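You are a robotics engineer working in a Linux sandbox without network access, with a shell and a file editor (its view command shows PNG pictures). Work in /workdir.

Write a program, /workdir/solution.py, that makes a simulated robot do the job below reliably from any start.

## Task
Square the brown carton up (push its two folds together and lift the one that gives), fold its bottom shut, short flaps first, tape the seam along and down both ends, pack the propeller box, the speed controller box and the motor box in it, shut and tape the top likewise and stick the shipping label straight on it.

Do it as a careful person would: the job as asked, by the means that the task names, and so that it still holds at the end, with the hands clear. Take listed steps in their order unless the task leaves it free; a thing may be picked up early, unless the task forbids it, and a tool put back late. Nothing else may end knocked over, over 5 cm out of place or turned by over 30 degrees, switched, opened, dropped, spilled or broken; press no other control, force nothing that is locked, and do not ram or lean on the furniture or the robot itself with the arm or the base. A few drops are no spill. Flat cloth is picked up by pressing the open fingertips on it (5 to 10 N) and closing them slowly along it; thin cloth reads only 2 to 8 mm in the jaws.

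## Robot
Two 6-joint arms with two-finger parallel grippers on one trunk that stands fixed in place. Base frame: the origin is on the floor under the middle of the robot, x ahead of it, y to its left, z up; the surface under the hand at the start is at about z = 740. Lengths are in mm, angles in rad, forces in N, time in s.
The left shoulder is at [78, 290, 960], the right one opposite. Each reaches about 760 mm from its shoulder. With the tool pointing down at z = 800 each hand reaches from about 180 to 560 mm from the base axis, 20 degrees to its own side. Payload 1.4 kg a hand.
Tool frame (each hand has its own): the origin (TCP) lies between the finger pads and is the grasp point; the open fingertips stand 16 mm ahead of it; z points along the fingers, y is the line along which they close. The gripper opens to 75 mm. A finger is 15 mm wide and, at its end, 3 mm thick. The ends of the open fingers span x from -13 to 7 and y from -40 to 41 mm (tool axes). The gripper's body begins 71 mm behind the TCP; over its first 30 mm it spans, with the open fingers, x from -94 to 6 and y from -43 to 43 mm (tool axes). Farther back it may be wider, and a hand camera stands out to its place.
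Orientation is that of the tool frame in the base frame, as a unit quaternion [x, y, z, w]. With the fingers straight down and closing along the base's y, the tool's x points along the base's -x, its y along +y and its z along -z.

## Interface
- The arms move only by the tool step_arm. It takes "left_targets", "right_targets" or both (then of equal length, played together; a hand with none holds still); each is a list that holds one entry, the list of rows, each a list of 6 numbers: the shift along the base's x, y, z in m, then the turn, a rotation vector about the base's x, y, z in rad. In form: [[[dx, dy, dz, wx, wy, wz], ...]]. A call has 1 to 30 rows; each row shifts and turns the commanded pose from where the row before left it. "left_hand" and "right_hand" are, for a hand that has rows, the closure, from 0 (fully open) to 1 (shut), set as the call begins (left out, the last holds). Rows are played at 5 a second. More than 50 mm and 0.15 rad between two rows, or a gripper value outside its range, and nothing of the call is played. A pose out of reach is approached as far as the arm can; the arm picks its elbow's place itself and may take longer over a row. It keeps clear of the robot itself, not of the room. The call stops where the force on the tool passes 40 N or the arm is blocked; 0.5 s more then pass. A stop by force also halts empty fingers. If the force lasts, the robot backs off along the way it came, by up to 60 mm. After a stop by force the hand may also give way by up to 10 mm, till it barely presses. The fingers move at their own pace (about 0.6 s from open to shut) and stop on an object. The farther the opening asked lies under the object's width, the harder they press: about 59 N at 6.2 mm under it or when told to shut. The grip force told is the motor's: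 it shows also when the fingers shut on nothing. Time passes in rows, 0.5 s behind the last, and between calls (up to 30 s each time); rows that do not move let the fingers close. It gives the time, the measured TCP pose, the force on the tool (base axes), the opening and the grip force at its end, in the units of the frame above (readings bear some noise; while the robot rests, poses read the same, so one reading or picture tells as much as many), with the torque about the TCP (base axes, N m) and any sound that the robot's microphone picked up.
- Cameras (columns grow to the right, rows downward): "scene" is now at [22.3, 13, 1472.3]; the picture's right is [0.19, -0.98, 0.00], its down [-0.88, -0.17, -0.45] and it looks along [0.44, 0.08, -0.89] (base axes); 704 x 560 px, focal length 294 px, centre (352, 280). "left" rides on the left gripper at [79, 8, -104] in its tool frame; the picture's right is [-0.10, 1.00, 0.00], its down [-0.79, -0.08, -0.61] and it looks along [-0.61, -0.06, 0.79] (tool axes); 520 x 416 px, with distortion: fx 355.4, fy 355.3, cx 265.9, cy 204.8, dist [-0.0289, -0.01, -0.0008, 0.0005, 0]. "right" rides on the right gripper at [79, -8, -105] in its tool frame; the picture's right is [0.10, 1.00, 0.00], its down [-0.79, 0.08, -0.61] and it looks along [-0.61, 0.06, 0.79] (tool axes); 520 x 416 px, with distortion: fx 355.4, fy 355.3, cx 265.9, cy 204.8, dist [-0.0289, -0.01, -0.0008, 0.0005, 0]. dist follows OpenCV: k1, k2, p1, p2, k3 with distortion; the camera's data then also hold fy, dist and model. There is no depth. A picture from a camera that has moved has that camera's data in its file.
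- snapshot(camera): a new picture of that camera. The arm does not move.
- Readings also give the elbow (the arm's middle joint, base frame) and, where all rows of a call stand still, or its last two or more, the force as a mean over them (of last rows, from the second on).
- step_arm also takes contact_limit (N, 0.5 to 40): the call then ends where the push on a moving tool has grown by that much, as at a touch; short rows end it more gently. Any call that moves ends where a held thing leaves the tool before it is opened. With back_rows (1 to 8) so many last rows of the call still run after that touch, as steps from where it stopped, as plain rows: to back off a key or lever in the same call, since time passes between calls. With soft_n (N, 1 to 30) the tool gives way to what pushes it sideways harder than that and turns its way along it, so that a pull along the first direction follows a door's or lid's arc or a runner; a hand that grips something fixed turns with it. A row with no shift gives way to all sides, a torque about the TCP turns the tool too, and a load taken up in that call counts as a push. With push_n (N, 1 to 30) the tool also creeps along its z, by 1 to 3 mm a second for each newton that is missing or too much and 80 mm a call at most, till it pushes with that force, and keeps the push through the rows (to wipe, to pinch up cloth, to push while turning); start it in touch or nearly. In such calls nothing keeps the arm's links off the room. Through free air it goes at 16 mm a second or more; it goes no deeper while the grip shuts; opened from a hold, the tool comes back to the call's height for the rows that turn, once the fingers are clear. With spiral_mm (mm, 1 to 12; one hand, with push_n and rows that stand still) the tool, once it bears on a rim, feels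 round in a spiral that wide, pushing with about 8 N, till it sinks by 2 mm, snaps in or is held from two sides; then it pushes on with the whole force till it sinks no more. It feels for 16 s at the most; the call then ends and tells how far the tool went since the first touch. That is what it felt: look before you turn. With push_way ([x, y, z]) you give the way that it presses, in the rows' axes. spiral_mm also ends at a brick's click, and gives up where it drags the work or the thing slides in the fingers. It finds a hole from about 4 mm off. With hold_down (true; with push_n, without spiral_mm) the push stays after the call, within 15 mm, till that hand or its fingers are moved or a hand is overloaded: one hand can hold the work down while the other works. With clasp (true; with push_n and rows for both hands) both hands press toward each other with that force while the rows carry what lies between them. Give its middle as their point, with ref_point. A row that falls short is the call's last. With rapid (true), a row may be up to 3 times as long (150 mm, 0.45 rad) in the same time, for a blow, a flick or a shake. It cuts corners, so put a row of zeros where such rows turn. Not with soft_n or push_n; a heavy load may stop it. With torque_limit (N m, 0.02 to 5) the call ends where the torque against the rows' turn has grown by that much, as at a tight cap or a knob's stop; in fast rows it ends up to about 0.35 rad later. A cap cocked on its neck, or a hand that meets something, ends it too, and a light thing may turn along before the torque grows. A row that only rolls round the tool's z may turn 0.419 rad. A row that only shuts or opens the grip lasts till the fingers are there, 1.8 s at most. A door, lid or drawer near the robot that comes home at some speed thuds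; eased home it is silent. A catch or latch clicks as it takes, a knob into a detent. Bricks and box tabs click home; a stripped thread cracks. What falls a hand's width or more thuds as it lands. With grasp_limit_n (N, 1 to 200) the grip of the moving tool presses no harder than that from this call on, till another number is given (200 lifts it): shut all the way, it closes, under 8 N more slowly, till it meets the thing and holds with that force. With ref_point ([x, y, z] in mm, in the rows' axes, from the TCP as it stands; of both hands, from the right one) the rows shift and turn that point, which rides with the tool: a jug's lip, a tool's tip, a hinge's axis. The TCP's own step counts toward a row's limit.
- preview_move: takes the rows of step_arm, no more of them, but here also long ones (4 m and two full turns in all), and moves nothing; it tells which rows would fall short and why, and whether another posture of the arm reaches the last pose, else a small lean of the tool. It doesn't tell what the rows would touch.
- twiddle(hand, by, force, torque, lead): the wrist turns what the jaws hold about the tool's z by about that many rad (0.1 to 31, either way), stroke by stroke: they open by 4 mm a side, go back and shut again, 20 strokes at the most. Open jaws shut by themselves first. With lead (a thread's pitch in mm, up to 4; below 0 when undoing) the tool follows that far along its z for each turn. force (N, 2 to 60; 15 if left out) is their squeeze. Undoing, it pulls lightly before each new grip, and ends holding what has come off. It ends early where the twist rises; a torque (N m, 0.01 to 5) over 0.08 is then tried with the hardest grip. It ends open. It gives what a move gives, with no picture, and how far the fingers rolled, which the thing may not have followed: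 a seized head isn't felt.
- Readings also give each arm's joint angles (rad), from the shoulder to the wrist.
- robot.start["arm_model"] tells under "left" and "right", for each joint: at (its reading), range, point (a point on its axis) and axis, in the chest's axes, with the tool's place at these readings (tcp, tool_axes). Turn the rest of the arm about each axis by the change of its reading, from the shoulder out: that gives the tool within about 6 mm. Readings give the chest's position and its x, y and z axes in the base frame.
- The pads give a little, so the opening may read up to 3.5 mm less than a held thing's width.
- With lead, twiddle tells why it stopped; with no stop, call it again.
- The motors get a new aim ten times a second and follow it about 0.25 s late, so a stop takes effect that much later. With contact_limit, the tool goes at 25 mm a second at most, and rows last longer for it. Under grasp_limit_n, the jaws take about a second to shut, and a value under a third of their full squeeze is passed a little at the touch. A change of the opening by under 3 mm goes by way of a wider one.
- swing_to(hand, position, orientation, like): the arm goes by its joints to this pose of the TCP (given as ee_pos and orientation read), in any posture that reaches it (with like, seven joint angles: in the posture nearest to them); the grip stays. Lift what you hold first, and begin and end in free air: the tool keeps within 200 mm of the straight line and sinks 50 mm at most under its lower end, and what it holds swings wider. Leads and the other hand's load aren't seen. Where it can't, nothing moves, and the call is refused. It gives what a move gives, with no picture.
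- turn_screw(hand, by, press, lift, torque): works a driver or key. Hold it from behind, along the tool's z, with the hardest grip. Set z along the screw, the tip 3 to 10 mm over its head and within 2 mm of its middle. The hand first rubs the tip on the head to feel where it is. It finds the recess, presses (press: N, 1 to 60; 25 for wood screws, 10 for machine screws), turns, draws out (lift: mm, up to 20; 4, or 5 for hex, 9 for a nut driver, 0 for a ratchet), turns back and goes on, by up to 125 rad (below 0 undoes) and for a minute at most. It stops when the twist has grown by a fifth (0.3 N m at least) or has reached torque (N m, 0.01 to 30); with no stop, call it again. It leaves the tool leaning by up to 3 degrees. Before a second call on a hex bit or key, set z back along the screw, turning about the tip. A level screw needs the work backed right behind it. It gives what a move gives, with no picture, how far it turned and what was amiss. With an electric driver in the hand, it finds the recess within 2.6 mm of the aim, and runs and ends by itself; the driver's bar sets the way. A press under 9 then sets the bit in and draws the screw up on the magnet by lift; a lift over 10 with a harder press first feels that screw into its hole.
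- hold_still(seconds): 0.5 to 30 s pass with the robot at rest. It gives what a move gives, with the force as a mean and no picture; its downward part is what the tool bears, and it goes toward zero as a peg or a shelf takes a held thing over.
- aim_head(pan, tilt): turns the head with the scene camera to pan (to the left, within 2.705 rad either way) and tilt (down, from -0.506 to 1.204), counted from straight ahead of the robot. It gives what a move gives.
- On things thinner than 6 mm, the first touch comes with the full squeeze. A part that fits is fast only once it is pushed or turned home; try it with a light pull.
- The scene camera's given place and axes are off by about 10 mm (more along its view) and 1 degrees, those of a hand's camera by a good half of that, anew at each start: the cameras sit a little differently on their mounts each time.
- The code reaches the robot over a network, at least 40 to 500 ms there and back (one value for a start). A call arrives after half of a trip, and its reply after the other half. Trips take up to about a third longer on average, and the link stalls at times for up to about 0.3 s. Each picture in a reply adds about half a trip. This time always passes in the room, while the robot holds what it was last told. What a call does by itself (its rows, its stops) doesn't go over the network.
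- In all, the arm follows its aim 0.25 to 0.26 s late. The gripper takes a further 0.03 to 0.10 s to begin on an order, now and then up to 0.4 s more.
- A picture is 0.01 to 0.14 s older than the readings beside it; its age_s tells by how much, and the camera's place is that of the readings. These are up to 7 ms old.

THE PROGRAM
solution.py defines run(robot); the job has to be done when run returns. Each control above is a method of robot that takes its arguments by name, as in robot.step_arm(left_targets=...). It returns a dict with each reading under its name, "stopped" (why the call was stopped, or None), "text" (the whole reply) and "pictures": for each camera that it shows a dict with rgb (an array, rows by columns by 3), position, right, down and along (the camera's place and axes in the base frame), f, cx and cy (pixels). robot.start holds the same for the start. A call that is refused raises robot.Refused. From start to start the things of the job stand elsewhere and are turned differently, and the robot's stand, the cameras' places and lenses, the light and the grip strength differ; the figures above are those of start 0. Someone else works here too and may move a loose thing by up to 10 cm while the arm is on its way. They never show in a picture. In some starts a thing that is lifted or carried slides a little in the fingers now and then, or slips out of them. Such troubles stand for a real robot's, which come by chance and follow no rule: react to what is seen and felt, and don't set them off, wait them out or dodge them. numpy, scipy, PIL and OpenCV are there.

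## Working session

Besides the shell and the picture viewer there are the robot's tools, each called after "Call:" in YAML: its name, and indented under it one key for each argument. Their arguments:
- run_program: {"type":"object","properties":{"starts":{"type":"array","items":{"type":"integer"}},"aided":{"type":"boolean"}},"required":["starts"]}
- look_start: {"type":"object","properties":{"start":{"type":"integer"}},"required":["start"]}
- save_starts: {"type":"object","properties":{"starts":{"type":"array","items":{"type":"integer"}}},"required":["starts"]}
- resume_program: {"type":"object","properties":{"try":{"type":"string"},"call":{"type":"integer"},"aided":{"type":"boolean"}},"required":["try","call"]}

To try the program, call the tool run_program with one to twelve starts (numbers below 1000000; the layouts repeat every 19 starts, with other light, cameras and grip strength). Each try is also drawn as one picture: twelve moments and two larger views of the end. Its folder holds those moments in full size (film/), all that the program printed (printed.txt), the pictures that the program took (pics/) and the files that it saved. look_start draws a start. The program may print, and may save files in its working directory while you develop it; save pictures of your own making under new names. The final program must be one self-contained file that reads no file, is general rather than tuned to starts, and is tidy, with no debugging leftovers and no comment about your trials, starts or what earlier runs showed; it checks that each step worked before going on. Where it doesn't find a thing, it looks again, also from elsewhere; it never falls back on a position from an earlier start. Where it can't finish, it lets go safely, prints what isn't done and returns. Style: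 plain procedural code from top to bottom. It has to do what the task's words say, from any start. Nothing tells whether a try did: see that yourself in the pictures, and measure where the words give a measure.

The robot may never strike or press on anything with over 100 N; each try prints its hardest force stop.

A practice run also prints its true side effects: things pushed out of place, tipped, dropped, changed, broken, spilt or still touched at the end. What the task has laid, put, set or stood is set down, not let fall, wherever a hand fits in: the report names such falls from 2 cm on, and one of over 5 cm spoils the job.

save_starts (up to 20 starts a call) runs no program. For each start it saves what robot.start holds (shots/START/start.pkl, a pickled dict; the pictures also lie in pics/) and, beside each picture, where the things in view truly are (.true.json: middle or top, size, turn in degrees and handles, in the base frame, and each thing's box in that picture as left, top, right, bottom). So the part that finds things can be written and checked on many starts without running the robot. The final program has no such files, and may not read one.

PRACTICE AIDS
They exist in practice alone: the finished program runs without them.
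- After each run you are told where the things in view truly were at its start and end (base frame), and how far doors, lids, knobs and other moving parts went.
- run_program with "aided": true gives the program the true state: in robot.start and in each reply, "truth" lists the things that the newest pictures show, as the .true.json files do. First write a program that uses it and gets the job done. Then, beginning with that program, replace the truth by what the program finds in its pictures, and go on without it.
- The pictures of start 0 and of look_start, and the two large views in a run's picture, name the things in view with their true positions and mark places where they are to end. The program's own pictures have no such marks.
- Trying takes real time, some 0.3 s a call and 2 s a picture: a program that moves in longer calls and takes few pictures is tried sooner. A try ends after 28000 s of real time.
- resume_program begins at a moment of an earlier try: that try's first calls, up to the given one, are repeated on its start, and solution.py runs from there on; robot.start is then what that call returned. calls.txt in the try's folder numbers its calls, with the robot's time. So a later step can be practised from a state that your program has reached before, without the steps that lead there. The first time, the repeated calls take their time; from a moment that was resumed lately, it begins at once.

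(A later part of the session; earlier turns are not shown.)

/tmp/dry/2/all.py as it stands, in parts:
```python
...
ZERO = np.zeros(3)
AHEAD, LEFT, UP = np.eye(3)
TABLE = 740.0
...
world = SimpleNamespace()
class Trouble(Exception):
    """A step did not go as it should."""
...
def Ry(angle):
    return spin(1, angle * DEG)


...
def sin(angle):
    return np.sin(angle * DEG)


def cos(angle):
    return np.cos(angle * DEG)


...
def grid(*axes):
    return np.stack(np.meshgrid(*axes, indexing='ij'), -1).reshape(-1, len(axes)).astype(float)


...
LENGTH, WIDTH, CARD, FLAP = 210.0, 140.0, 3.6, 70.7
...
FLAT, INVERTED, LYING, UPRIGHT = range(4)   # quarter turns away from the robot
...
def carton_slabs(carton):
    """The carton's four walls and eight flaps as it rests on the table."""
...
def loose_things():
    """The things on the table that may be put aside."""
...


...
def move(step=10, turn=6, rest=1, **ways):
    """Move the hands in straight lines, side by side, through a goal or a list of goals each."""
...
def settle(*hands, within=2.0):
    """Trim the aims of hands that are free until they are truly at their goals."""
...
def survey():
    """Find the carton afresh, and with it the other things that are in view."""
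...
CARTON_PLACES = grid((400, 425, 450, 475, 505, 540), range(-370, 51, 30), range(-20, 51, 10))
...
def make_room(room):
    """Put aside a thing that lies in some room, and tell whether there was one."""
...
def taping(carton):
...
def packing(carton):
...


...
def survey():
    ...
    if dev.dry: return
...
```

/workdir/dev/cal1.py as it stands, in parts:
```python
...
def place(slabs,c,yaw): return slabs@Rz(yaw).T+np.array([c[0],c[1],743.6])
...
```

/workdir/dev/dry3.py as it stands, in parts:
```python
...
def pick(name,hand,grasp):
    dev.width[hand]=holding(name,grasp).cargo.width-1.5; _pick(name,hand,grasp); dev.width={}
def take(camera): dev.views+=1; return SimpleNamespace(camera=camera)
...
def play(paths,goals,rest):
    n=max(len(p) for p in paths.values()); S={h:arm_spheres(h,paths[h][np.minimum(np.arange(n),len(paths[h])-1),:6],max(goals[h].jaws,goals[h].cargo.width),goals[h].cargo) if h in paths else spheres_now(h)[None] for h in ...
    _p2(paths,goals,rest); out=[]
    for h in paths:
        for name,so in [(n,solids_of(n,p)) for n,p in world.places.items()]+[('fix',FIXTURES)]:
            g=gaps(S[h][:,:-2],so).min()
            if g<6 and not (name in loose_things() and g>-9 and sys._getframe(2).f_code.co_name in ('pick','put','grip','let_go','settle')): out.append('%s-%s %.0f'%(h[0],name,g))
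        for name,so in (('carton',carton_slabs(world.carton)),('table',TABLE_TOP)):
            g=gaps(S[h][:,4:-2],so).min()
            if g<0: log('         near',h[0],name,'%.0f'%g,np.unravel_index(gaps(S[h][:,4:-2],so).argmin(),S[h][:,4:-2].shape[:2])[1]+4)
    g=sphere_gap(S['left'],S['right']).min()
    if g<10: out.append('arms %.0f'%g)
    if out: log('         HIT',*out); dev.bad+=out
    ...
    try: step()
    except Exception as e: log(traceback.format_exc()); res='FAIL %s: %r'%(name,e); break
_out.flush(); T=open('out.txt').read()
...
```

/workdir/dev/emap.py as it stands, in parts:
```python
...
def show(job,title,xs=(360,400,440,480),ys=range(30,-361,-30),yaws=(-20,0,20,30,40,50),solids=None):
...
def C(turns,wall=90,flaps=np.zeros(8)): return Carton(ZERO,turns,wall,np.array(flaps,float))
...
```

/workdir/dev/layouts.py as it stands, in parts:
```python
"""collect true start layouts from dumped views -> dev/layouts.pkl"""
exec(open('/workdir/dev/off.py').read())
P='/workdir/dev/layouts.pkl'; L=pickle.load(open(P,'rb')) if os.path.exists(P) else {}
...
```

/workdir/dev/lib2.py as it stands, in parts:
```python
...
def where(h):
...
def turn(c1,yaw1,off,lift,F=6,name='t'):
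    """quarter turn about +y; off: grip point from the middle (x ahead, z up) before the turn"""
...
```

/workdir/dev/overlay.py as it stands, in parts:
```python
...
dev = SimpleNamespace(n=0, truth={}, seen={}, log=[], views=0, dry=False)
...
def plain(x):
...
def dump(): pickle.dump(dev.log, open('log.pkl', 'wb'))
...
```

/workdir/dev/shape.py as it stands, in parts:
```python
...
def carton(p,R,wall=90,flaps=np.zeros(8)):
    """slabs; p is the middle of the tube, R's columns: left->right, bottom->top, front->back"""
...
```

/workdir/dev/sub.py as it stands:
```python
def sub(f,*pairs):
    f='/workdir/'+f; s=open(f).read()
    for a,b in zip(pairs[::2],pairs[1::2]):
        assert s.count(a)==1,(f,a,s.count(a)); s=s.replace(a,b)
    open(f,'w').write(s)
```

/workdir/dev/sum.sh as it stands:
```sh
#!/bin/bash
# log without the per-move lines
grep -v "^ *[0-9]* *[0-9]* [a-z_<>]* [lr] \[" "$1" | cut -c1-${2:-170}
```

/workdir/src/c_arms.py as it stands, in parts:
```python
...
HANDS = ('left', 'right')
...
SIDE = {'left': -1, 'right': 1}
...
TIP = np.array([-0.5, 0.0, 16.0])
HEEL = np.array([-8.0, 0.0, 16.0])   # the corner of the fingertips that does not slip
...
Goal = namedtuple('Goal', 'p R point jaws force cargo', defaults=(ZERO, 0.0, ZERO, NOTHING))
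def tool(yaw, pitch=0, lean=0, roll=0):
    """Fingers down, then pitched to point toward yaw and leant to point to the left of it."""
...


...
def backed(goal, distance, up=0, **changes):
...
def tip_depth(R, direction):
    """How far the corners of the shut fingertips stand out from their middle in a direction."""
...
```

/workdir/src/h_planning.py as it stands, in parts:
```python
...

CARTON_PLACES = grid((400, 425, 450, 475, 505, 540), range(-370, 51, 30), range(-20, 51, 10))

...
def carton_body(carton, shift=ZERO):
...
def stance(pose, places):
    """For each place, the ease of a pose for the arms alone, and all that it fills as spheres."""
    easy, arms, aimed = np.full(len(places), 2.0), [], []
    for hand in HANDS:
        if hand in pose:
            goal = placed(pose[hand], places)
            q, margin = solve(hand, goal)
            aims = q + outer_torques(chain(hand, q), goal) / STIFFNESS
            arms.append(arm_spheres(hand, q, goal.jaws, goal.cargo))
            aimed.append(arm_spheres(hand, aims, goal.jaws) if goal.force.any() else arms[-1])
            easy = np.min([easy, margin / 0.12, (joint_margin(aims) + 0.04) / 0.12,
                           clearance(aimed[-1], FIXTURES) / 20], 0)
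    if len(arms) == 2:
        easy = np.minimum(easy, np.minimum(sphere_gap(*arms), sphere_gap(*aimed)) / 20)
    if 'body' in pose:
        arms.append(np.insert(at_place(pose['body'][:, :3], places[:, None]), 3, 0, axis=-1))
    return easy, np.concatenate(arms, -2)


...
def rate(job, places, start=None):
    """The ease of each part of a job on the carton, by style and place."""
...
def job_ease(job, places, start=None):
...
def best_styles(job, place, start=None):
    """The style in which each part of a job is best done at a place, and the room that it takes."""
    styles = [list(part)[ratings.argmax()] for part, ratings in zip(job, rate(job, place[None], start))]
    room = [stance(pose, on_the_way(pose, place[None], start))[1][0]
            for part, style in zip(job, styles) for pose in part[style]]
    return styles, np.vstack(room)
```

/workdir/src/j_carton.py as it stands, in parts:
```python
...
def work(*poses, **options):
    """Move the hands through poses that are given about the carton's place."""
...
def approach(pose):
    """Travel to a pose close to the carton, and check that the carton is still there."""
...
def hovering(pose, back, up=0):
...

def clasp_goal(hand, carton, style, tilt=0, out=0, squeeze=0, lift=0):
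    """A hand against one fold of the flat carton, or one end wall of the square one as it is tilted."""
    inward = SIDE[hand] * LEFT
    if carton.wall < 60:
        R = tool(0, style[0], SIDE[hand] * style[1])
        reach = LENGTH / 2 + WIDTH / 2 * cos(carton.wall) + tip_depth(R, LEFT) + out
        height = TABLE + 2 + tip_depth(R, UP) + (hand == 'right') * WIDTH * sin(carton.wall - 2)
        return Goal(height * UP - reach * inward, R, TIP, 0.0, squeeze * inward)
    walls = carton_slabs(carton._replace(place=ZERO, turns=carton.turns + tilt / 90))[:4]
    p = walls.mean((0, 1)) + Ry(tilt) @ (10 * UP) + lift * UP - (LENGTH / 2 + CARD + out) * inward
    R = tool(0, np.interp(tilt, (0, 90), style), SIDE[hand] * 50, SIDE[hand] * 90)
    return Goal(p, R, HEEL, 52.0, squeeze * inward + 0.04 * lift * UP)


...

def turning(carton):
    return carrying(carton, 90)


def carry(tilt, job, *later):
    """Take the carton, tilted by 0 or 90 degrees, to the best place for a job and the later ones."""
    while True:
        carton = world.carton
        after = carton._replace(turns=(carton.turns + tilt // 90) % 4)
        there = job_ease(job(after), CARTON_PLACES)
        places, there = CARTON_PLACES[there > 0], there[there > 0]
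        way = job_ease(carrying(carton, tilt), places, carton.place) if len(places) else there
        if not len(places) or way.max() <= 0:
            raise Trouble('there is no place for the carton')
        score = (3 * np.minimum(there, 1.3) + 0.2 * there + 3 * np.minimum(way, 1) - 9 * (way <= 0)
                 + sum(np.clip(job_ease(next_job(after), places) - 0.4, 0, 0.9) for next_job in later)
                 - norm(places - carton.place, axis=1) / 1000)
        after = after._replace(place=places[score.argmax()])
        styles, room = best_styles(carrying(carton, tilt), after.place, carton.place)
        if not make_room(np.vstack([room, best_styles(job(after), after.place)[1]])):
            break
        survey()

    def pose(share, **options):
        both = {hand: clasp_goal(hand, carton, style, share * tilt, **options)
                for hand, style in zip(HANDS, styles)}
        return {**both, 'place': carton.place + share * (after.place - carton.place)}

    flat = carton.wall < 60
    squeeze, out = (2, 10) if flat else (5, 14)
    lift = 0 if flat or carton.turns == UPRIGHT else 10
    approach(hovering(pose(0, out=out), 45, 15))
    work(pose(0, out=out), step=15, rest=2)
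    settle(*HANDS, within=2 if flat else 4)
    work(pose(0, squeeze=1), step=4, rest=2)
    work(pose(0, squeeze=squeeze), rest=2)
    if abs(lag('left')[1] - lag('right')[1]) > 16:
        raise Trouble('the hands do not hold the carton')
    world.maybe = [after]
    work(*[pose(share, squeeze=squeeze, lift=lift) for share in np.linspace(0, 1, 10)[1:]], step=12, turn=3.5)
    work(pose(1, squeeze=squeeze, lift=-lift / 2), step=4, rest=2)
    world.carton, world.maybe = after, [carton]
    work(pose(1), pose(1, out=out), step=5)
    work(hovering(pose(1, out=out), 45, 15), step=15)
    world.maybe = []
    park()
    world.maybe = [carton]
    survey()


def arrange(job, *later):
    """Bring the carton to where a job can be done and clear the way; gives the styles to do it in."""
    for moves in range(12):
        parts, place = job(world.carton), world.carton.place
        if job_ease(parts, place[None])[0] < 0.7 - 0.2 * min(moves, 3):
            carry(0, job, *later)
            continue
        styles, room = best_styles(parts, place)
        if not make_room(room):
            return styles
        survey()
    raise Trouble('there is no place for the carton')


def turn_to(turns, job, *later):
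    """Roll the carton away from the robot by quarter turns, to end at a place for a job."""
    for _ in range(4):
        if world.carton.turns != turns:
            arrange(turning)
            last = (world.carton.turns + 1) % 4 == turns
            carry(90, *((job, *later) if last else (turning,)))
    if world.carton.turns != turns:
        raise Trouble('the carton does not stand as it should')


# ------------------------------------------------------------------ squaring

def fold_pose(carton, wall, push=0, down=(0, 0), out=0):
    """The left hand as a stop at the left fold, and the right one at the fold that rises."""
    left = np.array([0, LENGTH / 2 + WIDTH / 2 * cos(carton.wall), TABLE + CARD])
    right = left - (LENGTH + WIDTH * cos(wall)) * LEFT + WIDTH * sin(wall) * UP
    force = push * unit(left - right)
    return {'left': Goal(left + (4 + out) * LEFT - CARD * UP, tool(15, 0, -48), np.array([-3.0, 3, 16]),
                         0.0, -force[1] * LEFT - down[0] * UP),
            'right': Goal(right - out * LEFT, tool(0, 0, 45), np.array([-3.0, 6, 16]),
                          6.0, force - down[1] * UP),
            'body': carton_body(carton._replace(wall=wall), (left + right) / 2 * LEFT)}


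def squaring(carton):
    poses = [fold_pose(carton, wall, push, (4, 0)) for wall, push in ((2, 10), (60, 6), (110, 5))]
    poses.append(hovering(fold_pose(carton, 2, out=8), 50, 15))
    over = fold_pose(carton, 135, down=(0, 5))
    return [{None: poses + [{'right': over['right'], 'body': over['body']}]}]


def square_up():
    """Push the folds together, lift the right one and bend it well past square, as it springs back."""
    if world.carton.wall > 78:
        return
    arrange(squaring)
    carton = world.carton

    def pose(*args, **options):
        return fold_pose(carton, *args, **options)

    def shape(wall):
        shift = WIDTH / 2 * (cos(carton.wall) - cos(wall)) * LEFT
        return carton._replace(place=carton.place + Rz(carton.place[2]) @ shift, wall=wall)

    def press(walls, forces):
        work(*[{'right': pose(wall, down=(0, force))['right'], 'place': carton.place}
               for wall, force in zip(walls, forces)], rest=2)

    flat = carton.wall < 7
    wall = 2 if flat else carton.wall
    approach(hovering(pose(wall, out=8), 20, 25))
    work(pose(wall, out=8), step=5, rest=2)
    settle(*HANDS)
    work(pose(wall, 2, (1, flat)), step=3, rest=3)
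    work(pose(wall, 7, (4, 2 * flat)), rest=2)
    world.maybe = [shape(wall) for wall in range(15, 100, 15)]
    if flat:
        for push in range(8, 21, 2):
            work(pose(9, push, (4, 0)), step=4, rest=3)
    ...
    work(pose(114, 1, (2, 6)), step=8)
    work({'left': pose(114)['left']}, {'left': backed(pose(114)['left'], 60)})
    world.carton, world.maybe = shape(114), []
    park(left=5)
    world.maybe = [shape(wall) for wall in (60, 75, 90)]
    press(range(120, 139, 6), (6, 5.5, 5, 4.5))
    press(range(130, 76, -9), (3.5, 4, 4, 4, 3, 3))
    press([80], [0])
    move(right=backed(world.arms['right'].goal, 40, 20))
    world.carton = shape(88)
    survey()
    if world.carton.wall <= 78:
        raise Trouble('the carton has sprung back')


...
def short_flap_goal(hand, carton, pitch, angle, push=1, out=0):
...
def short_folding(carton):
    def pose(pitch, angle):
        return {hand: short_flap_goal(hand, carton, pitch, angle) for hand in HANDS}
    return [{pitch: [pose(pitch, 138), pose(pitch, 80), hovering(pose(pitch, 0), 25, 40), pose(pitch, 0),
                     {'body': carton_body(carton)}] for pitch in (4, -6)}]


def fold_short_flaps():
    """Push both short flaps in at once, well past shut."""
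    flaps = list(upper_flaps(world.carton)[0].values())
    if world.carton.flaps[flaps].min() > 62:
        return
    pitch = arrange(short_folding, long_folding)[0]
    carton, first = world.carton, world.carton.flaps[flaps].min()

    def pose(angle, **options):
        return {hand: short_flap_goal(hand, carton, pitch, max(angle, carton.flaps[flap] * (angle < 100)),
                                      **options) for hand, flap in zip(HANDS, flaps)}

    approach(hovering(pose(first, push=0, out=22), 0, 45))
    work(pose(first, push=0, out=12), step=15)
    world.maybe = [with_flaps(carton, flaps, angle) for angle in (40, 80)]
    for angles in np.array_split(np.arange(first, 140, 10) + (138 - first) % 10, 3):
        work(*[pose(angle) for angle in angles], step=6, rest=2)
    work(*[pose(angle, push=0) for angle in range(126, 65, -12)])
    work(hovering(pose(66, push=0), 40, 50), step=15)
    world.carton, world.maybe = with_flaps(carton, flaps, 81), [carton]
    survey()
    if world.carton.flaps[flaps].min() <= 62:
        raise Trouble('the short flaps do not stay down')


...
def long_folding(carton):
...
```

```bash
cd /workdir; python3 - <<'E'
exec(open('/workdir/dev/sub.py').read())
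s=open('src/j_carton.py').read()
a=s.index('def clasp_goal('); b=s.index('def turning(')
s=s[:a]+'''def sliding_goal(hand, carton, style, out=0, squeeze=0):
    """Shut fingertips against a fold of the flat carton, or against an end wall of the square one."""
    inward, (pitch, lean) = SIDE[hand] * LEFT, style
    R = tool(0, pitch, SIDE[hand] * lean)
    if carton.wall < 60:
        reach = LENGTH / 2 + WIDTH / 2 * cos(carton.wall)
        height = TABLE + 2 + tip_depth(R, UP) + (hand == 'right') * WIDTH * sin(carton.wall - 2)
    else:
        reach = LENGTH / 2 + CARD
        height = carton_slabs(carton)[:4, :, 2].mean() - 15 * (carton.turns == INVERTED)
    return Goal(height * UP - (reach + tip_depth(R, LEFT) + out) * inward, R, TIP, 0.0, squeeze * inward)


def tilting_goal(hand, carton, style, share, out=0, squeeze=0, lift=0):
    """Open fingertips against an end wall, a share of the way through a quarter turn."""
    inward = SIDE[hand] * LEFT
    walls = carton_slabs(carton._replace(place=ZERO, turns=carton.turns + share))[:4]
    p = walls.mean((0, 1)) + Ry(90 * share) @ (10 * UP) + lift * UP - (LENGTH / 2 + CARD + out) * inward
    R = tool(0, style[0] - share * style[1], SIDE[hand] * 50, SIDE[hand] * 90)
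    return Goal(p, R, HEEL, 52.0, squeeze * inward + 0.04 * lift * UP)


def clasp_goal(hand, carton, turn, style, share, out=0, squeeze=0, lift=0):
    if turn:
        return tilting_goal(hand, carton, style, share, out, squeeze, lift)
    return sliding_goal(hand, carton, style, out, squeeze)


def standing_off(hand, carton, turn, style, share):
    out, up = (12, 40) if carton.wall < 60 else (26, 10)
    return backed(clasp_goal(hand, carton, turn, style, share, out), 0, up)


def carrying(carton, turn=0):
    """The job of taking the carton between both hands to a place, maybe with a quarter turn."""
    if turn:
        styles = [(first, span) for span in (90, 76) for first in (56, 66, 46, 76, 36, 86, 96)]
    else:
        styles = [(pitch, lean) for lean in ((0, 20, -15) if carton.wall < 60 else (35, 50))
                  for pitch in (10, 30, -10, 50)]

    def poses(hand, style):
        return ([{hand: clasp_goal(hand, carton, turn, style, share, squeeze=4), 'share': share}
                 for share in (0, 1, 1 / 3, 2 / 3)]
                + [{hand: standing_off(hand, carton, turn, style, share), 'share': share} for share in (0, 1)])
    body = [{'body': carton_body(carton._replace(turns=carton.turns + share * turn)), 'share': share}
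            for share in (1, 2 / 3, 1 / 3)]
    return [{style: poses(hand, style) for style in styles} for hand in HANDS] + [{None: body}]


'''+s[b:]
open('src/j_carton.py','w').write(s)
sub('src/j_carton.py','return carrying(carton, 90)','return carrying(carton, 1)',
'def carry(tilt, job, *later):\n    """Take the carton, tilted by 0 or 90 degrees, to the best place for a job and the later ones."""',
'def carry(turn, job, *later):\n    """Take the carton, with a quarter turn or none, to the best place for a job and the later ones."""',
'(carton.turns + tilt // 90) % 4','(carton.turns + turn) % 4',
'job_ease(carrying(carton, tilt), places, carton.place)','job_ease(carrying(carton, turn), places, carton.place)',
'best_styles(carrying(carton, tilt), after','best_styles(carrying(carton, turn), after',
'''    def pose(share, **options):
        both = {hand: clasp_goal(hand, carton, style, share * tilt, **options)
                for hand, style in zip(HANDS, styles)}
        return {**both, 'place': carton.place + share * (after.place - carton.place)}

    flat = carton.wall < 60
    squeeze, out = (2, 10) if flat else (5, 14)
    lift = 0 if flat or carton.turns == UPRIGHT else 10
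    approach(hovering(pose(0, out=out), 45, 15))
    work(pose(0, out=out), step=15, rest=2)
    settle(*HANDS, within=2 if flat else 4)
''','''    def pose(share, goal=clasp_goal, **options):
        both = {hand: goal(hand, carton, turn, style, share, **options) for hand, style in zip(HANDS, styles)}
        return {**both, 'place': carton.place + share * (after.place - carton.place)}

    squeeze, lift = (5, 10) if turn else (4 if world.packed else 2.2, 0)
    approach(pose(0, standing_off))
    work(pose(0, out=10), rest=2)
    settle(*HANDS, within=2 if carton.wall < 60 else 4)
''',
'''    work(pose(1), pose(1, out=out), step=5)
    work(hovering(pose(1, out=out), 45, 15), step=15)
''','''    work(pose(1), pose(1, out=10), step=5)
    work(pose(1, standing_off))
''',
'carry(90, *((job','carry(1, *((job',
'''def fold_pose(carton, wall, push=0, down=(0, 0), out=0):''','''def fold_pose(carton, yaws, wall, push=0, down=(0, 0), out=0):''',
'tool(15, 0, -48), np.array([-3.0, 3, 16]),','tool(yaws[0], 0, -48), np.array([-3.0, 3, 16]),',
'tool(0, 0, 45), np.array([-3.0, 6, 16]),','tool(yaws[1], 0, 45), np.array([-3.0, 6, 16]),',
'''    poses = [fold_pose(carton, wall, push, (4, 0)) for wall, push in ((2, 10), (60, 6), (110, 5))]
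    poses.append(hovering(fold_pose(carton, 2, out=8), 50, 15))
    over = fold_pose(carton, 135, down=(0, 5))
    return [{None: poses + [{'right': over['right'], 'body': over['body']}]}]
''','''    def poses(key, yaw):
        way = [fold_pose(carton, (yaw, yaw), wall, push, (4, 0)) for wall, push in ((2, 10), (60, 6), (110, 5))]
        way.append(hovering(fold_pose(carton, (yaw, yaw), 2, out=8), 0, 25))
        way.append(hovering(way[0], 60) if key == 'left' else fold_pose(carton, (yaw, yaw), 135, down=(0, 5)))
        return [{key: pose[key]} for pose in way]
    return [{yaw: poses(key, yaw) for yaw in yaws}
            for key, yaws in (('left', (15, 0, 28)), ('right', (0, -12, -22)), ('body', (0,)))]
''',
'''    arrange(squaring)
''','''    yaws = arrange(squaring)
''','return fold_pose(carton, *args, **options)','return fold_pose(carton, yaws, *args, **options)',
'approach(hovering(pose(wall, out=8), 20, 25))','approach(hovering(pose(wall, out=8), 0, 25))',
"move(right=backed(world.arms['right'].goal, 40, 20))","move(right=backed(world.arms['right'].goal, 15, 15))",
'''hovering(pose(pitch, 0), 25, 40), pose(pitch, 0),''','''pose(pitch, 0), pose(pitch, 0, push=0, out=25),''',
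'''    def pose(pitch, angle):
        return {hand: short_flap_goal(hand, carton, pitch, angle) for hand in HANDS}''','''    def pose(pitch, angle, **options):
        return {hand: short_flap_goal(hand, carton, pitch, angle, **options) for hand in HANDS}''',
'''    approach(hovering(pose(first, push=0, out=22), 0, 45))
    work(pose(first, push=0, out=12), step=15)
''','''    approach(pose(first, push=0, out=25))
    work(pose(first, push=0, out=10))
''',
"work(hovering(pose(66, push=0), 40, 50), step=15)","work(pose(66, push=0, out=25))")
sub('src/h_planning.py','range(-20, 51, 10))','range(-30, 51, 10))',
'margin / 0.12, (joint_margin','margin / (0.12 if goal.force.any() else 0.07), (joint_margin',
'''    styles = [list(part)[ratings.argmax()] for part, ratings in zip(job, rate(job, place[None], start))]''',
'''    styles = [list(part)[np.minimum(ratings, 1.05).argmax()]
              for part, ratings in zip(job, rate(job, place[None], start))]''')
exec(open('/workdir/dev/off.py').read()); exec(open('/workdir/dev/emap.py').read())
Y=(-30,-20,-10,0,10,20,30,40); U=[90]*4+[0]*4; ys=range(0,-361,-40)
for j,t in ((squaring(C(0,2)),'square'),(turning(C(0)),'turn0'),(turning(C(1,90,U)),'turn1'),(turning(C(2,90,U)),'turn2'),(carrying(C(1)),'shift inv'),(carrying(C(3,90,U)),'shift up'),(short_folding(C(1)),'short inv'),(short_folding(C(3,90,U)),'short up'),(long_folding(C(3,90,U)),'long up'),(packing(C(3,90,U)),'pack')): show(j,t,yaws=Y,ys=ys)
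show(taping(C(1)),'tape inv',yaws=(25,30,35,40,45,50,55,60),ys=ys);show(taping(C(3,90,U)),'tape up',yaws=(25,30,35,40,45,50,55,60),ys=ys)
E
```

```text
square  y: 0 .. -360
     yaw-30      yaw-20      yaw-10      yaw0        yaw10       yaw20       yaw30       yaw40       
480  ..........  66666650..  6666666661  66666664..  666663....  640.......  ..........  ..........
440  466541....  666666665.  6666666666  666666662.  6666665...  66663.....  ..........  ..........
400  33333363..  6666666666  6666666666  666666666.  66666662..  666665....  ..........  ..........
360  0000003661  2222256666  6666666666  6666666660  66666666..  ..........  ..........  ..........
turn0  y: 0 .. -360
     yaw-30      yaw-20      yaw-10      yaw0        yaw10       yaw20       yaw30       yaw40       
480  ..........  ..020.2...  3344523...  66605.....  350.......  ..........  ..........  ..........
440  ..........  0564022...  666635....  66562.....  613.......  0.........  ..........  ..........
400  .....1....  203412....  46535.....  6664......  464.......  22........  ..........  ..........
360  ..........  0...0.....  5330......  652.......  541.......  01........  ..........  ..........
turn1  y: 0 .. -360
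     yaw-30      yaw-20      yaw-10      yaw0        yaw10       yaw20       yaw30       yaw40       
480  ..........  3346324...  6666663...  66665.....  6660......  30........  ..........  ..........
440  .230.20...  66663641..  666665....  66663.....  666.......  62........  ..........  ..........
400  .022351...  666666....  666661....  6666......  666.......  62........  ..........  ..........
360  .1...2....  53125.....  6665......  6661......  661.......  53........  ..........  ..........
turn2  y: 0 .. -360
     yaw-30      yaw-20      yaw-10      yaw0        yaw10       yaw20       yaw30       yaw40       
480  ..........  ..02403...  5546643...  66665.....  5560......  .0........  ..........  ..........
440  .221..1...  6666425...  666665....  66662.....  666.......  62........  ..........  ..........
400  .0...10...  654444....  66666.....  6665......  665.......  62........  ..........  ..........
360  ..........  0...0.....  5335......  666.......  561.......  01........  ..........  ..........
shift inv  y: 0 .. -360
     yaw-30      yaw-20      yaw-10      yaw0        yaw10       yaw20       yaw30       yaw40       
480  66666665..  6666666660  6666666666  6666666666  6666666666  666666664.  6666665...  6666......
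440  666666666.  6666666666  6666666666  6666666666  6666666666  666666666.  66666660..  666662....
400  6666666666  6666666666  6666666666  6666666666  6666666666  666666666.  66666665..  666666....
360  6666666666  6666666666  6666666666  6666666666  6666666666  6666666660  66666666..  6666665...
shift up  y: 0 .. -360
     yaw-30      yaw-20      yaw-10      yaw0        yaw10       yaw20       yaw30       yaw40       
480  66666666..  6666666661  6666666666  6666666666  6666666666  666666666.  6666666...  66663.....
440  6666666660  6666666666  6666666666  6666666666  6666666666  6666666663  66666666..  666666....
400  6666666666  6666666666  6666666666  6666666666  6666666666  6666666666  666666661.  6666666...
360  5555555666  6666666666  6666666666  6666666666  6666666666  6666666666  555555555.  11111111..
short inv  y: 0 .. -360
     yaw-30      yaw-20      yaw-10      yaw0        yaw10       yaw20       yaw30       yaw40       
480  ..........  ..........  441.......  6662......  43........  ..........  ..........  ..........
440  ..........  ..........  6665......  66664.....  6663......  ..........  ..........  ..........
400  ..........  66651.....  666660....  666664....  66663.....  651.......  ..........  ..........
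360  2443......  666662....  666666....  666666....  66665.....  6662......  20........  ..........
short up  y: 0 .. -360
     yaw-30      yaw-20      yaw-10      yaw0        yaw10       yaw20       yaw30       yaw40       
480  ..........  42........  6663......  66663.....  666660....  430.......  ..........  ..........
440  ..........  66650.....  66666.....  666664....  666661....  6664......  ..........  ..........
400  6664......  666661....  666666....  6666662...  666661....  6663......  65........  ..........
360  666662....  6666660...  6666666...  6666662...  666661....  6665......  660.......  4.........
long up  y: 0 .. -360
     yaw-30      yaw-20      yaw-10      yaw0        yaw10       yaw20       yaw30       yaw40       
480  ..........  ..........  ..........  ..24665...  246666664.  .146666666  .046666666  .245666666
440  ..........  ..........  ....231...  .22566661.  ..15666665  ..04666666  ..01245666  ......0122
400  ..........  ..........  ...22464..  ..03666662  ...0456666  .....23456  ..........  ..........
360  ..........  ......2...  ..0246666.  ....246666  .....02345  ..........  ..........  ..........
pack  y: 0 .. -360
     yaw-30      yaw-20      yaw-10      yaw0        yaw10       yaw20       yaw30       yaw40       
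480  .......00.  ..........  ..........  ..........  ..........  ..........  .......00.  ......1...
440  .......054  ......5543  ....344431  ....122222  .....01344  .....03455  .....2450.  ....143...
400  .......166  ......5666  ....166665  ..05566666  ..24555666  ...2456665  ...146661.  ...35650..
360  .....13566  .....35666  ....266666  ...4666666  .366666666  .356666665  .145666653  ..46666431
tape inv  y: 0 .. -360
     yaw25       yaw30       yaw35       yaw40       yaw45       yaw50       yaw55       yaw60       
480  ..........  ..........  ..........  ....1.....  .0244.....  3442......  ..........  ..........
440  ..........  ..........  .....1....  ..23441...  .444440...  444442....  33440.....  241.......
400  ..........  ..........  ..03344...  .000444...  ...1244...  ...0142...  ....43....  ...23.....
360  ..........  .....030..  .......3..  .......2..  ......40..  .....23...  ....12....  .....2....
tape up  y: 0 .. -360
     yaw25       yaw30       yaw35       yaw40       yaw45       yaw50       yaw55       yaw60       
480  ..........  ..........  ..........  234444....  4444443...  444442....  4444......  21........
440  ..........  ..00......  .344442...  24444440..  2222221...  111111....  00000.....  0000......
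400  ...10.....  ..22222...  .0000000..  ..........  ..........  ..........  ..........  ..........
360  ..........  ..........  ..........  ..........  ..........  ..........  ..........  ..........
```

```bash
cd /workdir; python3 - <<'E'
exec(open('/workdir/dev/sub.py').read())
sub('src/h_planning.py','grid((400, 425, 450, 475, 505, 540), range(-370, 51, 30), range(-30, 51, 10))','grid(range(385, 520, 25), range(-345, 31, 25), (-20, -10, 0, 10, 20, 30, 38, 45))')
E
cat > dev/dall.sh <<'E'
#!/bin/bash
# dall.sh seed layouts...
export OMP_NUM_THREADS=1 OPENBLAS_NUM_THREADS=1; seed=$1; shift; printf '%s\n' "$@" | xargs -P2 -I{} python3 /workdir/dev/dry3.py {} $seed 2>&1 | cut -c1-230
E
chmod +x dev/dall.sh; dev/dall.sh 0 1 2 4 6 9 12 14 18
```

```text
1 FAIL stick the label on: Trouble('there is no place for the carton') cpu 42 sim 921 calls 298 views 40 carries 8 picks 8 ['arms -12', 'arms -14', 'arms 5', 'l-propeller box -19', 'l-speed controller box -20', 'r-motor box -13']
2 FAIL pack the boxes: Trouble('the propeller box is out of reach') cpu 51 sim 600 calls 203 views 29 carries 7 picks 5 ['l-label feeder 5', 'l-motor box -19', 'l-motor box -20', 'l-propeller box -20', 'r-tape gun -17', 'r-tape gu
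4 FAIL stand it on its head: Trouble('the left arm has no free way') cpu 28 sim 244 calls 93 views 16 carries 4 picks 4 ['l-motor box -19', 'l-propeller box -20', 'l-speed controller box -19', 'r-tape gun -17']
9 FAIL stand it on its head: Trouble('the left arm has no free way') cpu 15 sim 135 calls 51 views 6 carries 3 picks 1 ['r-tape gun -17']
6 FAIL stick the label on: Trouble('there is no place for the carton') cpu 63 sim 1158 calls 384 views 51 carries 16 picks 9 ['arms -12', 'arms -14', 'arms 6', 'l-fix -5', 'l-label feeder 3', 'l-label feeder 4']
12 FAIL stick the label on: Trouble('there is no place for the carton') cpu 52 sim 1000 calls 321 views 44 carries 9 picks 9 ['l-propeller box -19', 'l-speed controller box -20', 'r-motor box -13', 'r-propeller box -17', 'r-speed 
14 FAIL pack the boxes: Trouble('the propeller box is out of reach') cpu 42 sim 552 calls 180 views 23 carries 7 picks 3 ['l-motor box -19', 'r-tape gun -18', 'r-tape gun -19']
18 FAIL stand it on its head: Trouble('the left arm has no free way') cpu 22 sim 200 calls 73 views 12 carries 3 picks 3 ['l-motor box -20', 'l-speed controller box -19', 'r-tape gun -19']
```

```bash
cd /workdir; python3 - <<'E'
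exec(open('/workdir/dev/sub.py').read())
sub('dev/dry3.py',"if g<6 and not (name in loose_things() and g>-9 and sys._getframe(2).f_code.co_name in ('pick','put','grip','let_go','settle'))","if g<6 and name!=getattr(dev,'last',0)",
"    dev.width[hand]=","    dev.last=name; dev.width[hand]=",
"res='FAIL %s: %r'%(name,e); break","res='FAIL %s: %r'%(name,e); pickle.dump(plain(world),open('world.pkl','wb')); break")
E
for s in 9 4; do dev/sum.sh /tmp/dry/$s/out.txt | grep -v near | tail -22; done;  dev/sum.sh /tmp/dry/6/out.txt | grep -v "near\|ease max" | grep -v "HIT.*-[12][0-9]$" | cut -c1-100| head -120
```

```text
      ease max 0.94 at [ 410. -145.  -10.], n>0.7: 3 of 768
      ease max 1.25 at [ 385. -195.  -20.], n>0.7: 13 of 20
  51    SEEN T0 [ 410. -145.  -10.] wall 88 flaps [0 0 0 0 0 0 0 0] q 0
      ease max 0.94 at [ 410. -145.  -10.], n>0.7: 1 of 1
      << arrange [(66, 76), (56, 76), None]
  51  >> carry 1 short_folding long_folding
      ease max 1.25 at [ 385. -195.    0.], n>0.7: 30 of 768
      ease max 0.94 at [ 385. -170.  -10.], n>0.7: 10 of 75
      ease max 1.25 at [ 385. -220.    0.], n>0.7: 26 of 75
Traceback (most recent call last):
  File "/workdir/dev/dry3.py", line 50, in <module>
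    try: step()
         ~~~~^^
  File "all", line 1975, in invert
  File "all", line 1502, in turn_to
  File "all", line 2124, in g
  File "all", line 1463, in carry
  File "all", line 1372, in approach
  File "all", line 608, in travel
  File "all", line 574, in free_way
Trouble: the left arm has no free way

      ease max 0.61 at [ 435. -145.    0.], n>0.7: 0 of 768
      ease max 1.25 at [ 385. -195.  -20.], n>0.7: 7 of 13
  93    SEEN T0 [ 385. -145.  -10.] wall 88 flaps [0 0 0 0 0 0 0 0] q 0
      ease max 0.37 at [ 385. -145.  -10.], n>0.7: 0 of 1
      << arrange [(66, 90), (56, 76), None]
  93  >> carry 1 short_folding long_folding
      ease max 1.25 at [ 385. -195.    0.], n>0.7: 22 of 768
      ease max 1.04 at [ 385. -145.  -20.], n>0.7: 3 of 52
      ease max 1.25 at [ 385. -220.    0.], n>0.7: 19 of 52
Traceback (most recent call last):
  File "/workdir/dev/dry3.py", line 50, in <module>
    try: step()
         ~~~~^^
  File "all", line 1975, in invert
  File "all", line 1502, in turn_to
  File "all", line 2124, in g
  File "all", line 1463, in carry
  File "all", line 1372, in approach
  File "all", line 608, in travel
  File "all", line 574, in free_way
Trouble: the left arm has no free way

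STEP 1 square the carton up
   0  >> arrange squaring
   0  >> carry 0 squaring
   0  >> put_aside tape gun
   0  >> relocate tape gun
   1  >> pick tape gun right
   5  >> put tape gun right [ 500. -645.   20.]
      << relocate True
      << put_aside True
  12    SEEN T0 [ 366.8 -179.6   39.9] wall 2 flaps [0 0 0 0 0 0 0 0] q 0
         HIT l-fix -5
  21    SEEN T0 [ 385. -295.  -10.] wall 2 flaps [0 0 0 0 0 0 0 0] q 0
  21  >> carry 0 squaring
  30    SEEN T0 [ 385. -320.  -10.] wall 2 flaps [0 0 0 0 0 0 0 0] q 0
      << arrange [0, -12, 0]
  51    SEEN T0 [ 396.7 -253.5  -10. ] wall 88 flaps [0 0 0 0 0 0 0 0] q 0
STEP 2 stand it on its head
  51  >> arrange turning
  51  >> carry 0 turning
  60    SEEN T0 [ 385. -170.  -10.] wall 88 flaps [0 0 0 0 0 0 0 0] q 0
  60  >> carry 0 turning
  69    SEEN T0 [ 385. -170.  -10.] wall 88 flaps [0 0 0 0 0 0 0 0] q 0
  69  >> carry 0 turning
  78    SEEN T0 [ 385. -170.  -10.] wall 88 flaps [0 0 0 0 0 0 0 0] q 0
      << arrange [(46, 76), (56, 76), None]
  78  >> carry 1 short_folding long_folding
         HIT l-label feeder 3
         HIT l-label feeder 3
         HIT l-label feeder 3
  88    SEEN T1 [ 385. -120.    0.] wall 88 flaps [0 0 0 0 0 0 0 0] q 0
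STEP 3 fold the short bottom flaps
  88  >> arrange short_folding long_folding
      << arrange [4]
  96    SEEN T1 [ 385. -120.    0.] wall 88 flaps [ 0 81  0 81  0  0  0  0] q 0
STEP 4 fold the long bottom flaps
  96  >> arrange <lambda>
      << arrange [('left', 74, 90), ('left', 74, 90), None]
 106    SEEN T1 [ 385. -120.    0.] wall 88 flaps [36 81  0 81  0  0  0  0] q 0
 106  >> arrange <lambda>
      << arrange [('left', 74, 90), None]
 116    SEEN T1 [ 385. -120.    0.] wall 88 flaps [36 81 36 81  0  0  0  0] q 0
STEP 5 tape the bottom
 116  >> arrange taping
 116  >> carry 0 taping
 125    SEEN T1 [ 410. -145.   45.] wall 88 flaps [36 81 36 81  0  0  0  0] q 0
      << arrange [None]
 125  >> pick tape gun right
 129  >> run_tape
 158  >> put tape gun right [ 500. -645.   20.]
 167    SEEN T1 [ 410. -145.   45.] wall 88 flaps [90 81 90 81  0  0  0  0] q 0
STEP 6 turn it upright
 167  >> arrange turning
 167  >> carry 0 turning
 177    SEEN T1 [ 460. -195.  -10.] wall 88 flaps [90 81 90 81  0  0  0  0] q 0
      << arrange [(76, 76), (66, 76), None]
 177  >> carry 1 turning
 187    SEEN T2 [ 460. -220.  -10.] wall 88 flaps [90 81 90 81  0  0  0  0] q 0
 187  >> arrange turning
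 187  >> carry 0 turning
 196    SEEN T2 [ 460. -220.  -10.] wall 88 flaps [90 81 90 81  0  0  0  0] q 0
 196  >> carry 0 turning
 205    SEEN T2 [ 460. -220.  -10.] wall 88 flaps [90 81 90 81  0  0  0  0] q 0
 205  >> carry 0 turning
 214    SEEN T2 [ 460. -220.  -10.] wall 88 flaps [90 81 90 81  0  0  0  0] q 0
      << arrange [(76, 76), (66, 76), None]
 214  >> carry 1 packing short_folding
         HIT l-label feeder 3
         HIT l-label feeder 3
         HIT l-label feeder 4
         HIT l-label feeder 6
 224    SEEN T3 [ 385. -270.  -20.] wall 88 flaps [90 81 90 81  0  0  0  0] q 0
STEP 7 pack the boxes
 224  >> arrange packing short_folding
      << arrange [('right', 1, 1), None]
 224  >> relocate propeller box
 224  >> pick propeller box right
 229  >> put propeller box right [255. -50. -60.]
      << relocate True
 237  >> pick propeller box right
 249    SEEN T3 [ 385. -270.  -20.] wall 88 flaps [90 81 90 81  0  0  0  0] q 0
 249  >> arrange packing short_folding
      << arrange [('right', 1, 1), None]
 249  >> relocate speed controller box
 249  >> pick speed controller box left
 253  >> put speed controller box left [255. -85. -90.]
      << relocate True
 260  >> pick speed controller box right
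 273    SEEN T3 [ 385. -270.  -20.] wall 88 flaps [90 81 90 81  0  0  0  0] q 0
 273  >> arrange packing short_folding
      << arrange [('right', 1, 1), None]
 273  >> relocate motor box
 273  >> pick motor box left
 277  >> put motor box left [ 255.  125. -180.]
      << relocate True
 284  >> pick motor box right
 297    SEEN T3 [ 385. -270.  -20.] wall 88 flaps [90 81 90 81  0  0  0  0] q 0
STEP 8 fold the short top flaps
 297  >> arrange short_folding long_folding
 297  >> carry 0 short_folding long_folding
 306    SEEN T3 [ 385. -195.    0.] wall 88 flaps [90 81 90 81  0  0  0  0] q 0
      << arrange [4]
 314    SEEN T3 [ 385. -195.    0.] wall 88 flaps [90 81 90 81  0 81  0 81] q 0
STEP 9 fold the long top flaps
 314  >> arrange <lambda>
      << arrange [('left', 74, 90), ('left', 62, 90), None]
 324    SEEN T3 [ 385. -195.    0.] wall 88 flaps [90 81 90 81  0 81 36 81] q 0
 324  >> arrange <lambda>
      << arrange [('left', 62, 90), None]
 334    SEEN T3 [ 385. -195.    0.] wall 88 flaps [90 81 90 81 36 81 36 81] q 0
STEP 10 tape the top
 334  >> arrange taping
 334  >> carry 0 taping
 343    SEEN T3 [ 410. -145.   30.] wall 88 flaps [90 81 90 81 36 81 36 81] q 0
      << arrange [None]
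 343  >> pick tape gun right
 347  >> run_tape
 376  >> put tape gun right [ 500. -645.   20.]
         HIT arms 6
 384    SEEN T3 [ 410. -145.   30.] wall 88 flaps [90 81 90 81 90 81 90 81] q 0
STEP 11 stick the label on
```

```bash
cd /workdir; python3 - <<'E'
exec(open('/workdir/dev/sub.py').read())
s=open('src/j_carton.py').read()
a=s.index('def turning('); b=s.index('    def pose(share, goal=clasp_goal')
s=s[:a]+'''def worth_of(carton, job, *later):
    """How good each place is for a job on the carton, and less so for the jobs after it."""
    easy = job_ease(job(carton), CARTON_PLACES)
    worth = np.where(easy > 0, 3 * np.minimum(easy, 1.2) + 0.3 * easy, -99)
    for next_job in later if (easy > 0).any() else ():
        worth[easy > 0] += np.clip(job_ease(next_job(carton), CARTON_PLACES[easy > 0]) - 0.3, 0, 0.9)
    return worth


def carry(turn, worth, job=None):
    """Take the carton, with a quarter turn or none, to a place of high worth, cleared for a job."""
    places, worth = CARTON_PLACES[worth > -9], worth[worth > -9]
    for _ in range(8):
        carton = world.carton
        way = job_ease(carrying(carton, turn), places, carton.place) if len(places) else worth
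        if not (way > 0).any():
            raise Trouble('there is no place for the carton')
        score = worth + 4 * np.minimum(way, 1) - 99 * (way <= 0) - norm(places - carton.place, axis=1) / 1000
        after = carton._replace(place=places[score.argmax()], turns=(carton.turns + turn) % 4)
        styles, room = best_styles(carrying(carton, turn), after.place, carton.place)
        if not make_room(np.vstack([room, best_styles(job(after), after.place)[1]]) if job else room):
            break
        survey()

'''+s[b:]
a=s.index('def arrange('); b=s.index('# ------------------------------------------------------------------ squaring')
s=s[:a]+'''def arrange(job, *later):
    """Bring the carton to where a job can be done and clear the way; gives the styles to do it in."""
    moves = 0
    for _ in range(10):
        parts, place = job(world.carton), world.carton.place
        easy = job_ease(parts, place[None])[0]
        if easy < 0.7 - 0.2 * moves:
            worth = worth_of(world.carton, job, *later)
            if easy < max(0.1, worth.max() / 4.5 - 0.25):
                carry(0, worth, job)
                moves = min(moves + 1, 3)
                continue
        styles, room = best_styles(parts, place)
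        if not make_room(room):
            return styles
        survey()
    raise Trouble('there is no place for the carton')


def turn_ease(carton, places):
    """The ease of the start and the end of a quarter turn, from each place to each."""
    ends = [rate([{style: [pose for pose in poses if pose['share'] == share] for style, poses in part.items()}
                  for part in carrying(carton, 1)], places) for share in (0, 1)]
    easy = np.min([np.minimum(first[:, :, None], last[:, None]).max(0) for first, last in zip(*ends)], 0)
    far = norm((places[:, None] - places) * [1, 1, 4], axis=2)
    return np.minimum(easy, 1.2) - np.maximum(far - 90, 0) / 150


def turn_to(turns, job, *later):
    """Roll the carton away from the robot by quarter turns, to end at a place for a job."""
    moves = 0
    for _ in range(10):
        if world.carton.turns == turns:
            return
        after = world.carton._replace(turns=(world.carton.turns + 1) % 4)
        if after.turns == turns:
            worth = np.maximum(worth_of(after, job, *later), 0) / 3
        else:
            worth = 1.5 * np.maximum(turn_ease(after, CARTON_PLACES).max(1), 0)
        easy = turn_ease(world.carton, np.vstack([world.carton.place, CARTON_PLACES]))[:, 1:]
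        if easy[0].max() < max(0.1, min(0.7, easy.max() - 0.2) - 0.2 * moves):
            carry(0, np.where(easy > 0, 4 * easy + worth, -99).max(1)[1:])
            moves += 1
        else:
            carry(1, np.where(easy[0] > 0, worth, -99))
            moves = 0
    raise Trouble('the carton does not stand as it should')


'''+s[b:]
open('src/j_carton.py','w').write(s)
sub('src/j_carton.py',"    p = walls.mean((0, 1)) + Ry(90 * share) @ (10 * UP) + lift * UP - (LENGTH / 2 + CARD + out) * inward\n",
"    offset = (-25, 0, 10) if carton.turns % 2 else (-12, 0, 18)\n    p = walls.mean((0, 1)) + Ry(90 * share) @ offset + lift * UP - (LENGTH / 2 + CARD + out) * inward\n",
"for share in (1, 2 / 3, 1 / 3)]\n    return [{style","for share in (1, 2 / 3, 1 / 3)]\n    body.append({'body': carton_body(carton), 'share': 0})\n    return [{style")
sub('src/z_run.py','','') if 0 else 0
E
sed -i "s/    body.append({'body': carton_body(carton), 'share': 0})/XX/; /^XX$/d; s/            for share in (1, 2 \/ 3, 1 \/ 3)\]/            for share in (1, 2 \/ 3, 1 \/ 3, 0)[:3 + turn]]/" src/j_carton.py; dev/dall.sh 0 4 6 9 18
```

```text
4 FAIL stick the label on: Trouble('there is no place for the carton') cpu 72 sim 1136 calls 372 views 55 carries 11 picks 12 ['arms -12', 'arms -14', 'arms 7', 'l-label feeder 5', 'l-label feeder 6']
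6 FAIL stick the label on: Trouble('there is no place for the carton') cpu 73 sim 1109 calls 366 views 49 carries 14 picks 9 ['arms -12', 'arms -14', 'arms 6', 'l-fix -5']
18 FAIL pack the boxes: Trouble('the propeller box is out of reach') cpu 51 sim 587 calls 192 views 26 carries 7 picks 4 []
9 FAIL stick the label on: Trouble('there is no place for the carton') cpu 77 sim 1064 calls 355 views 50 carries 12 picks 10 ['arms -12', 'arms -14', 'arms 6']
```

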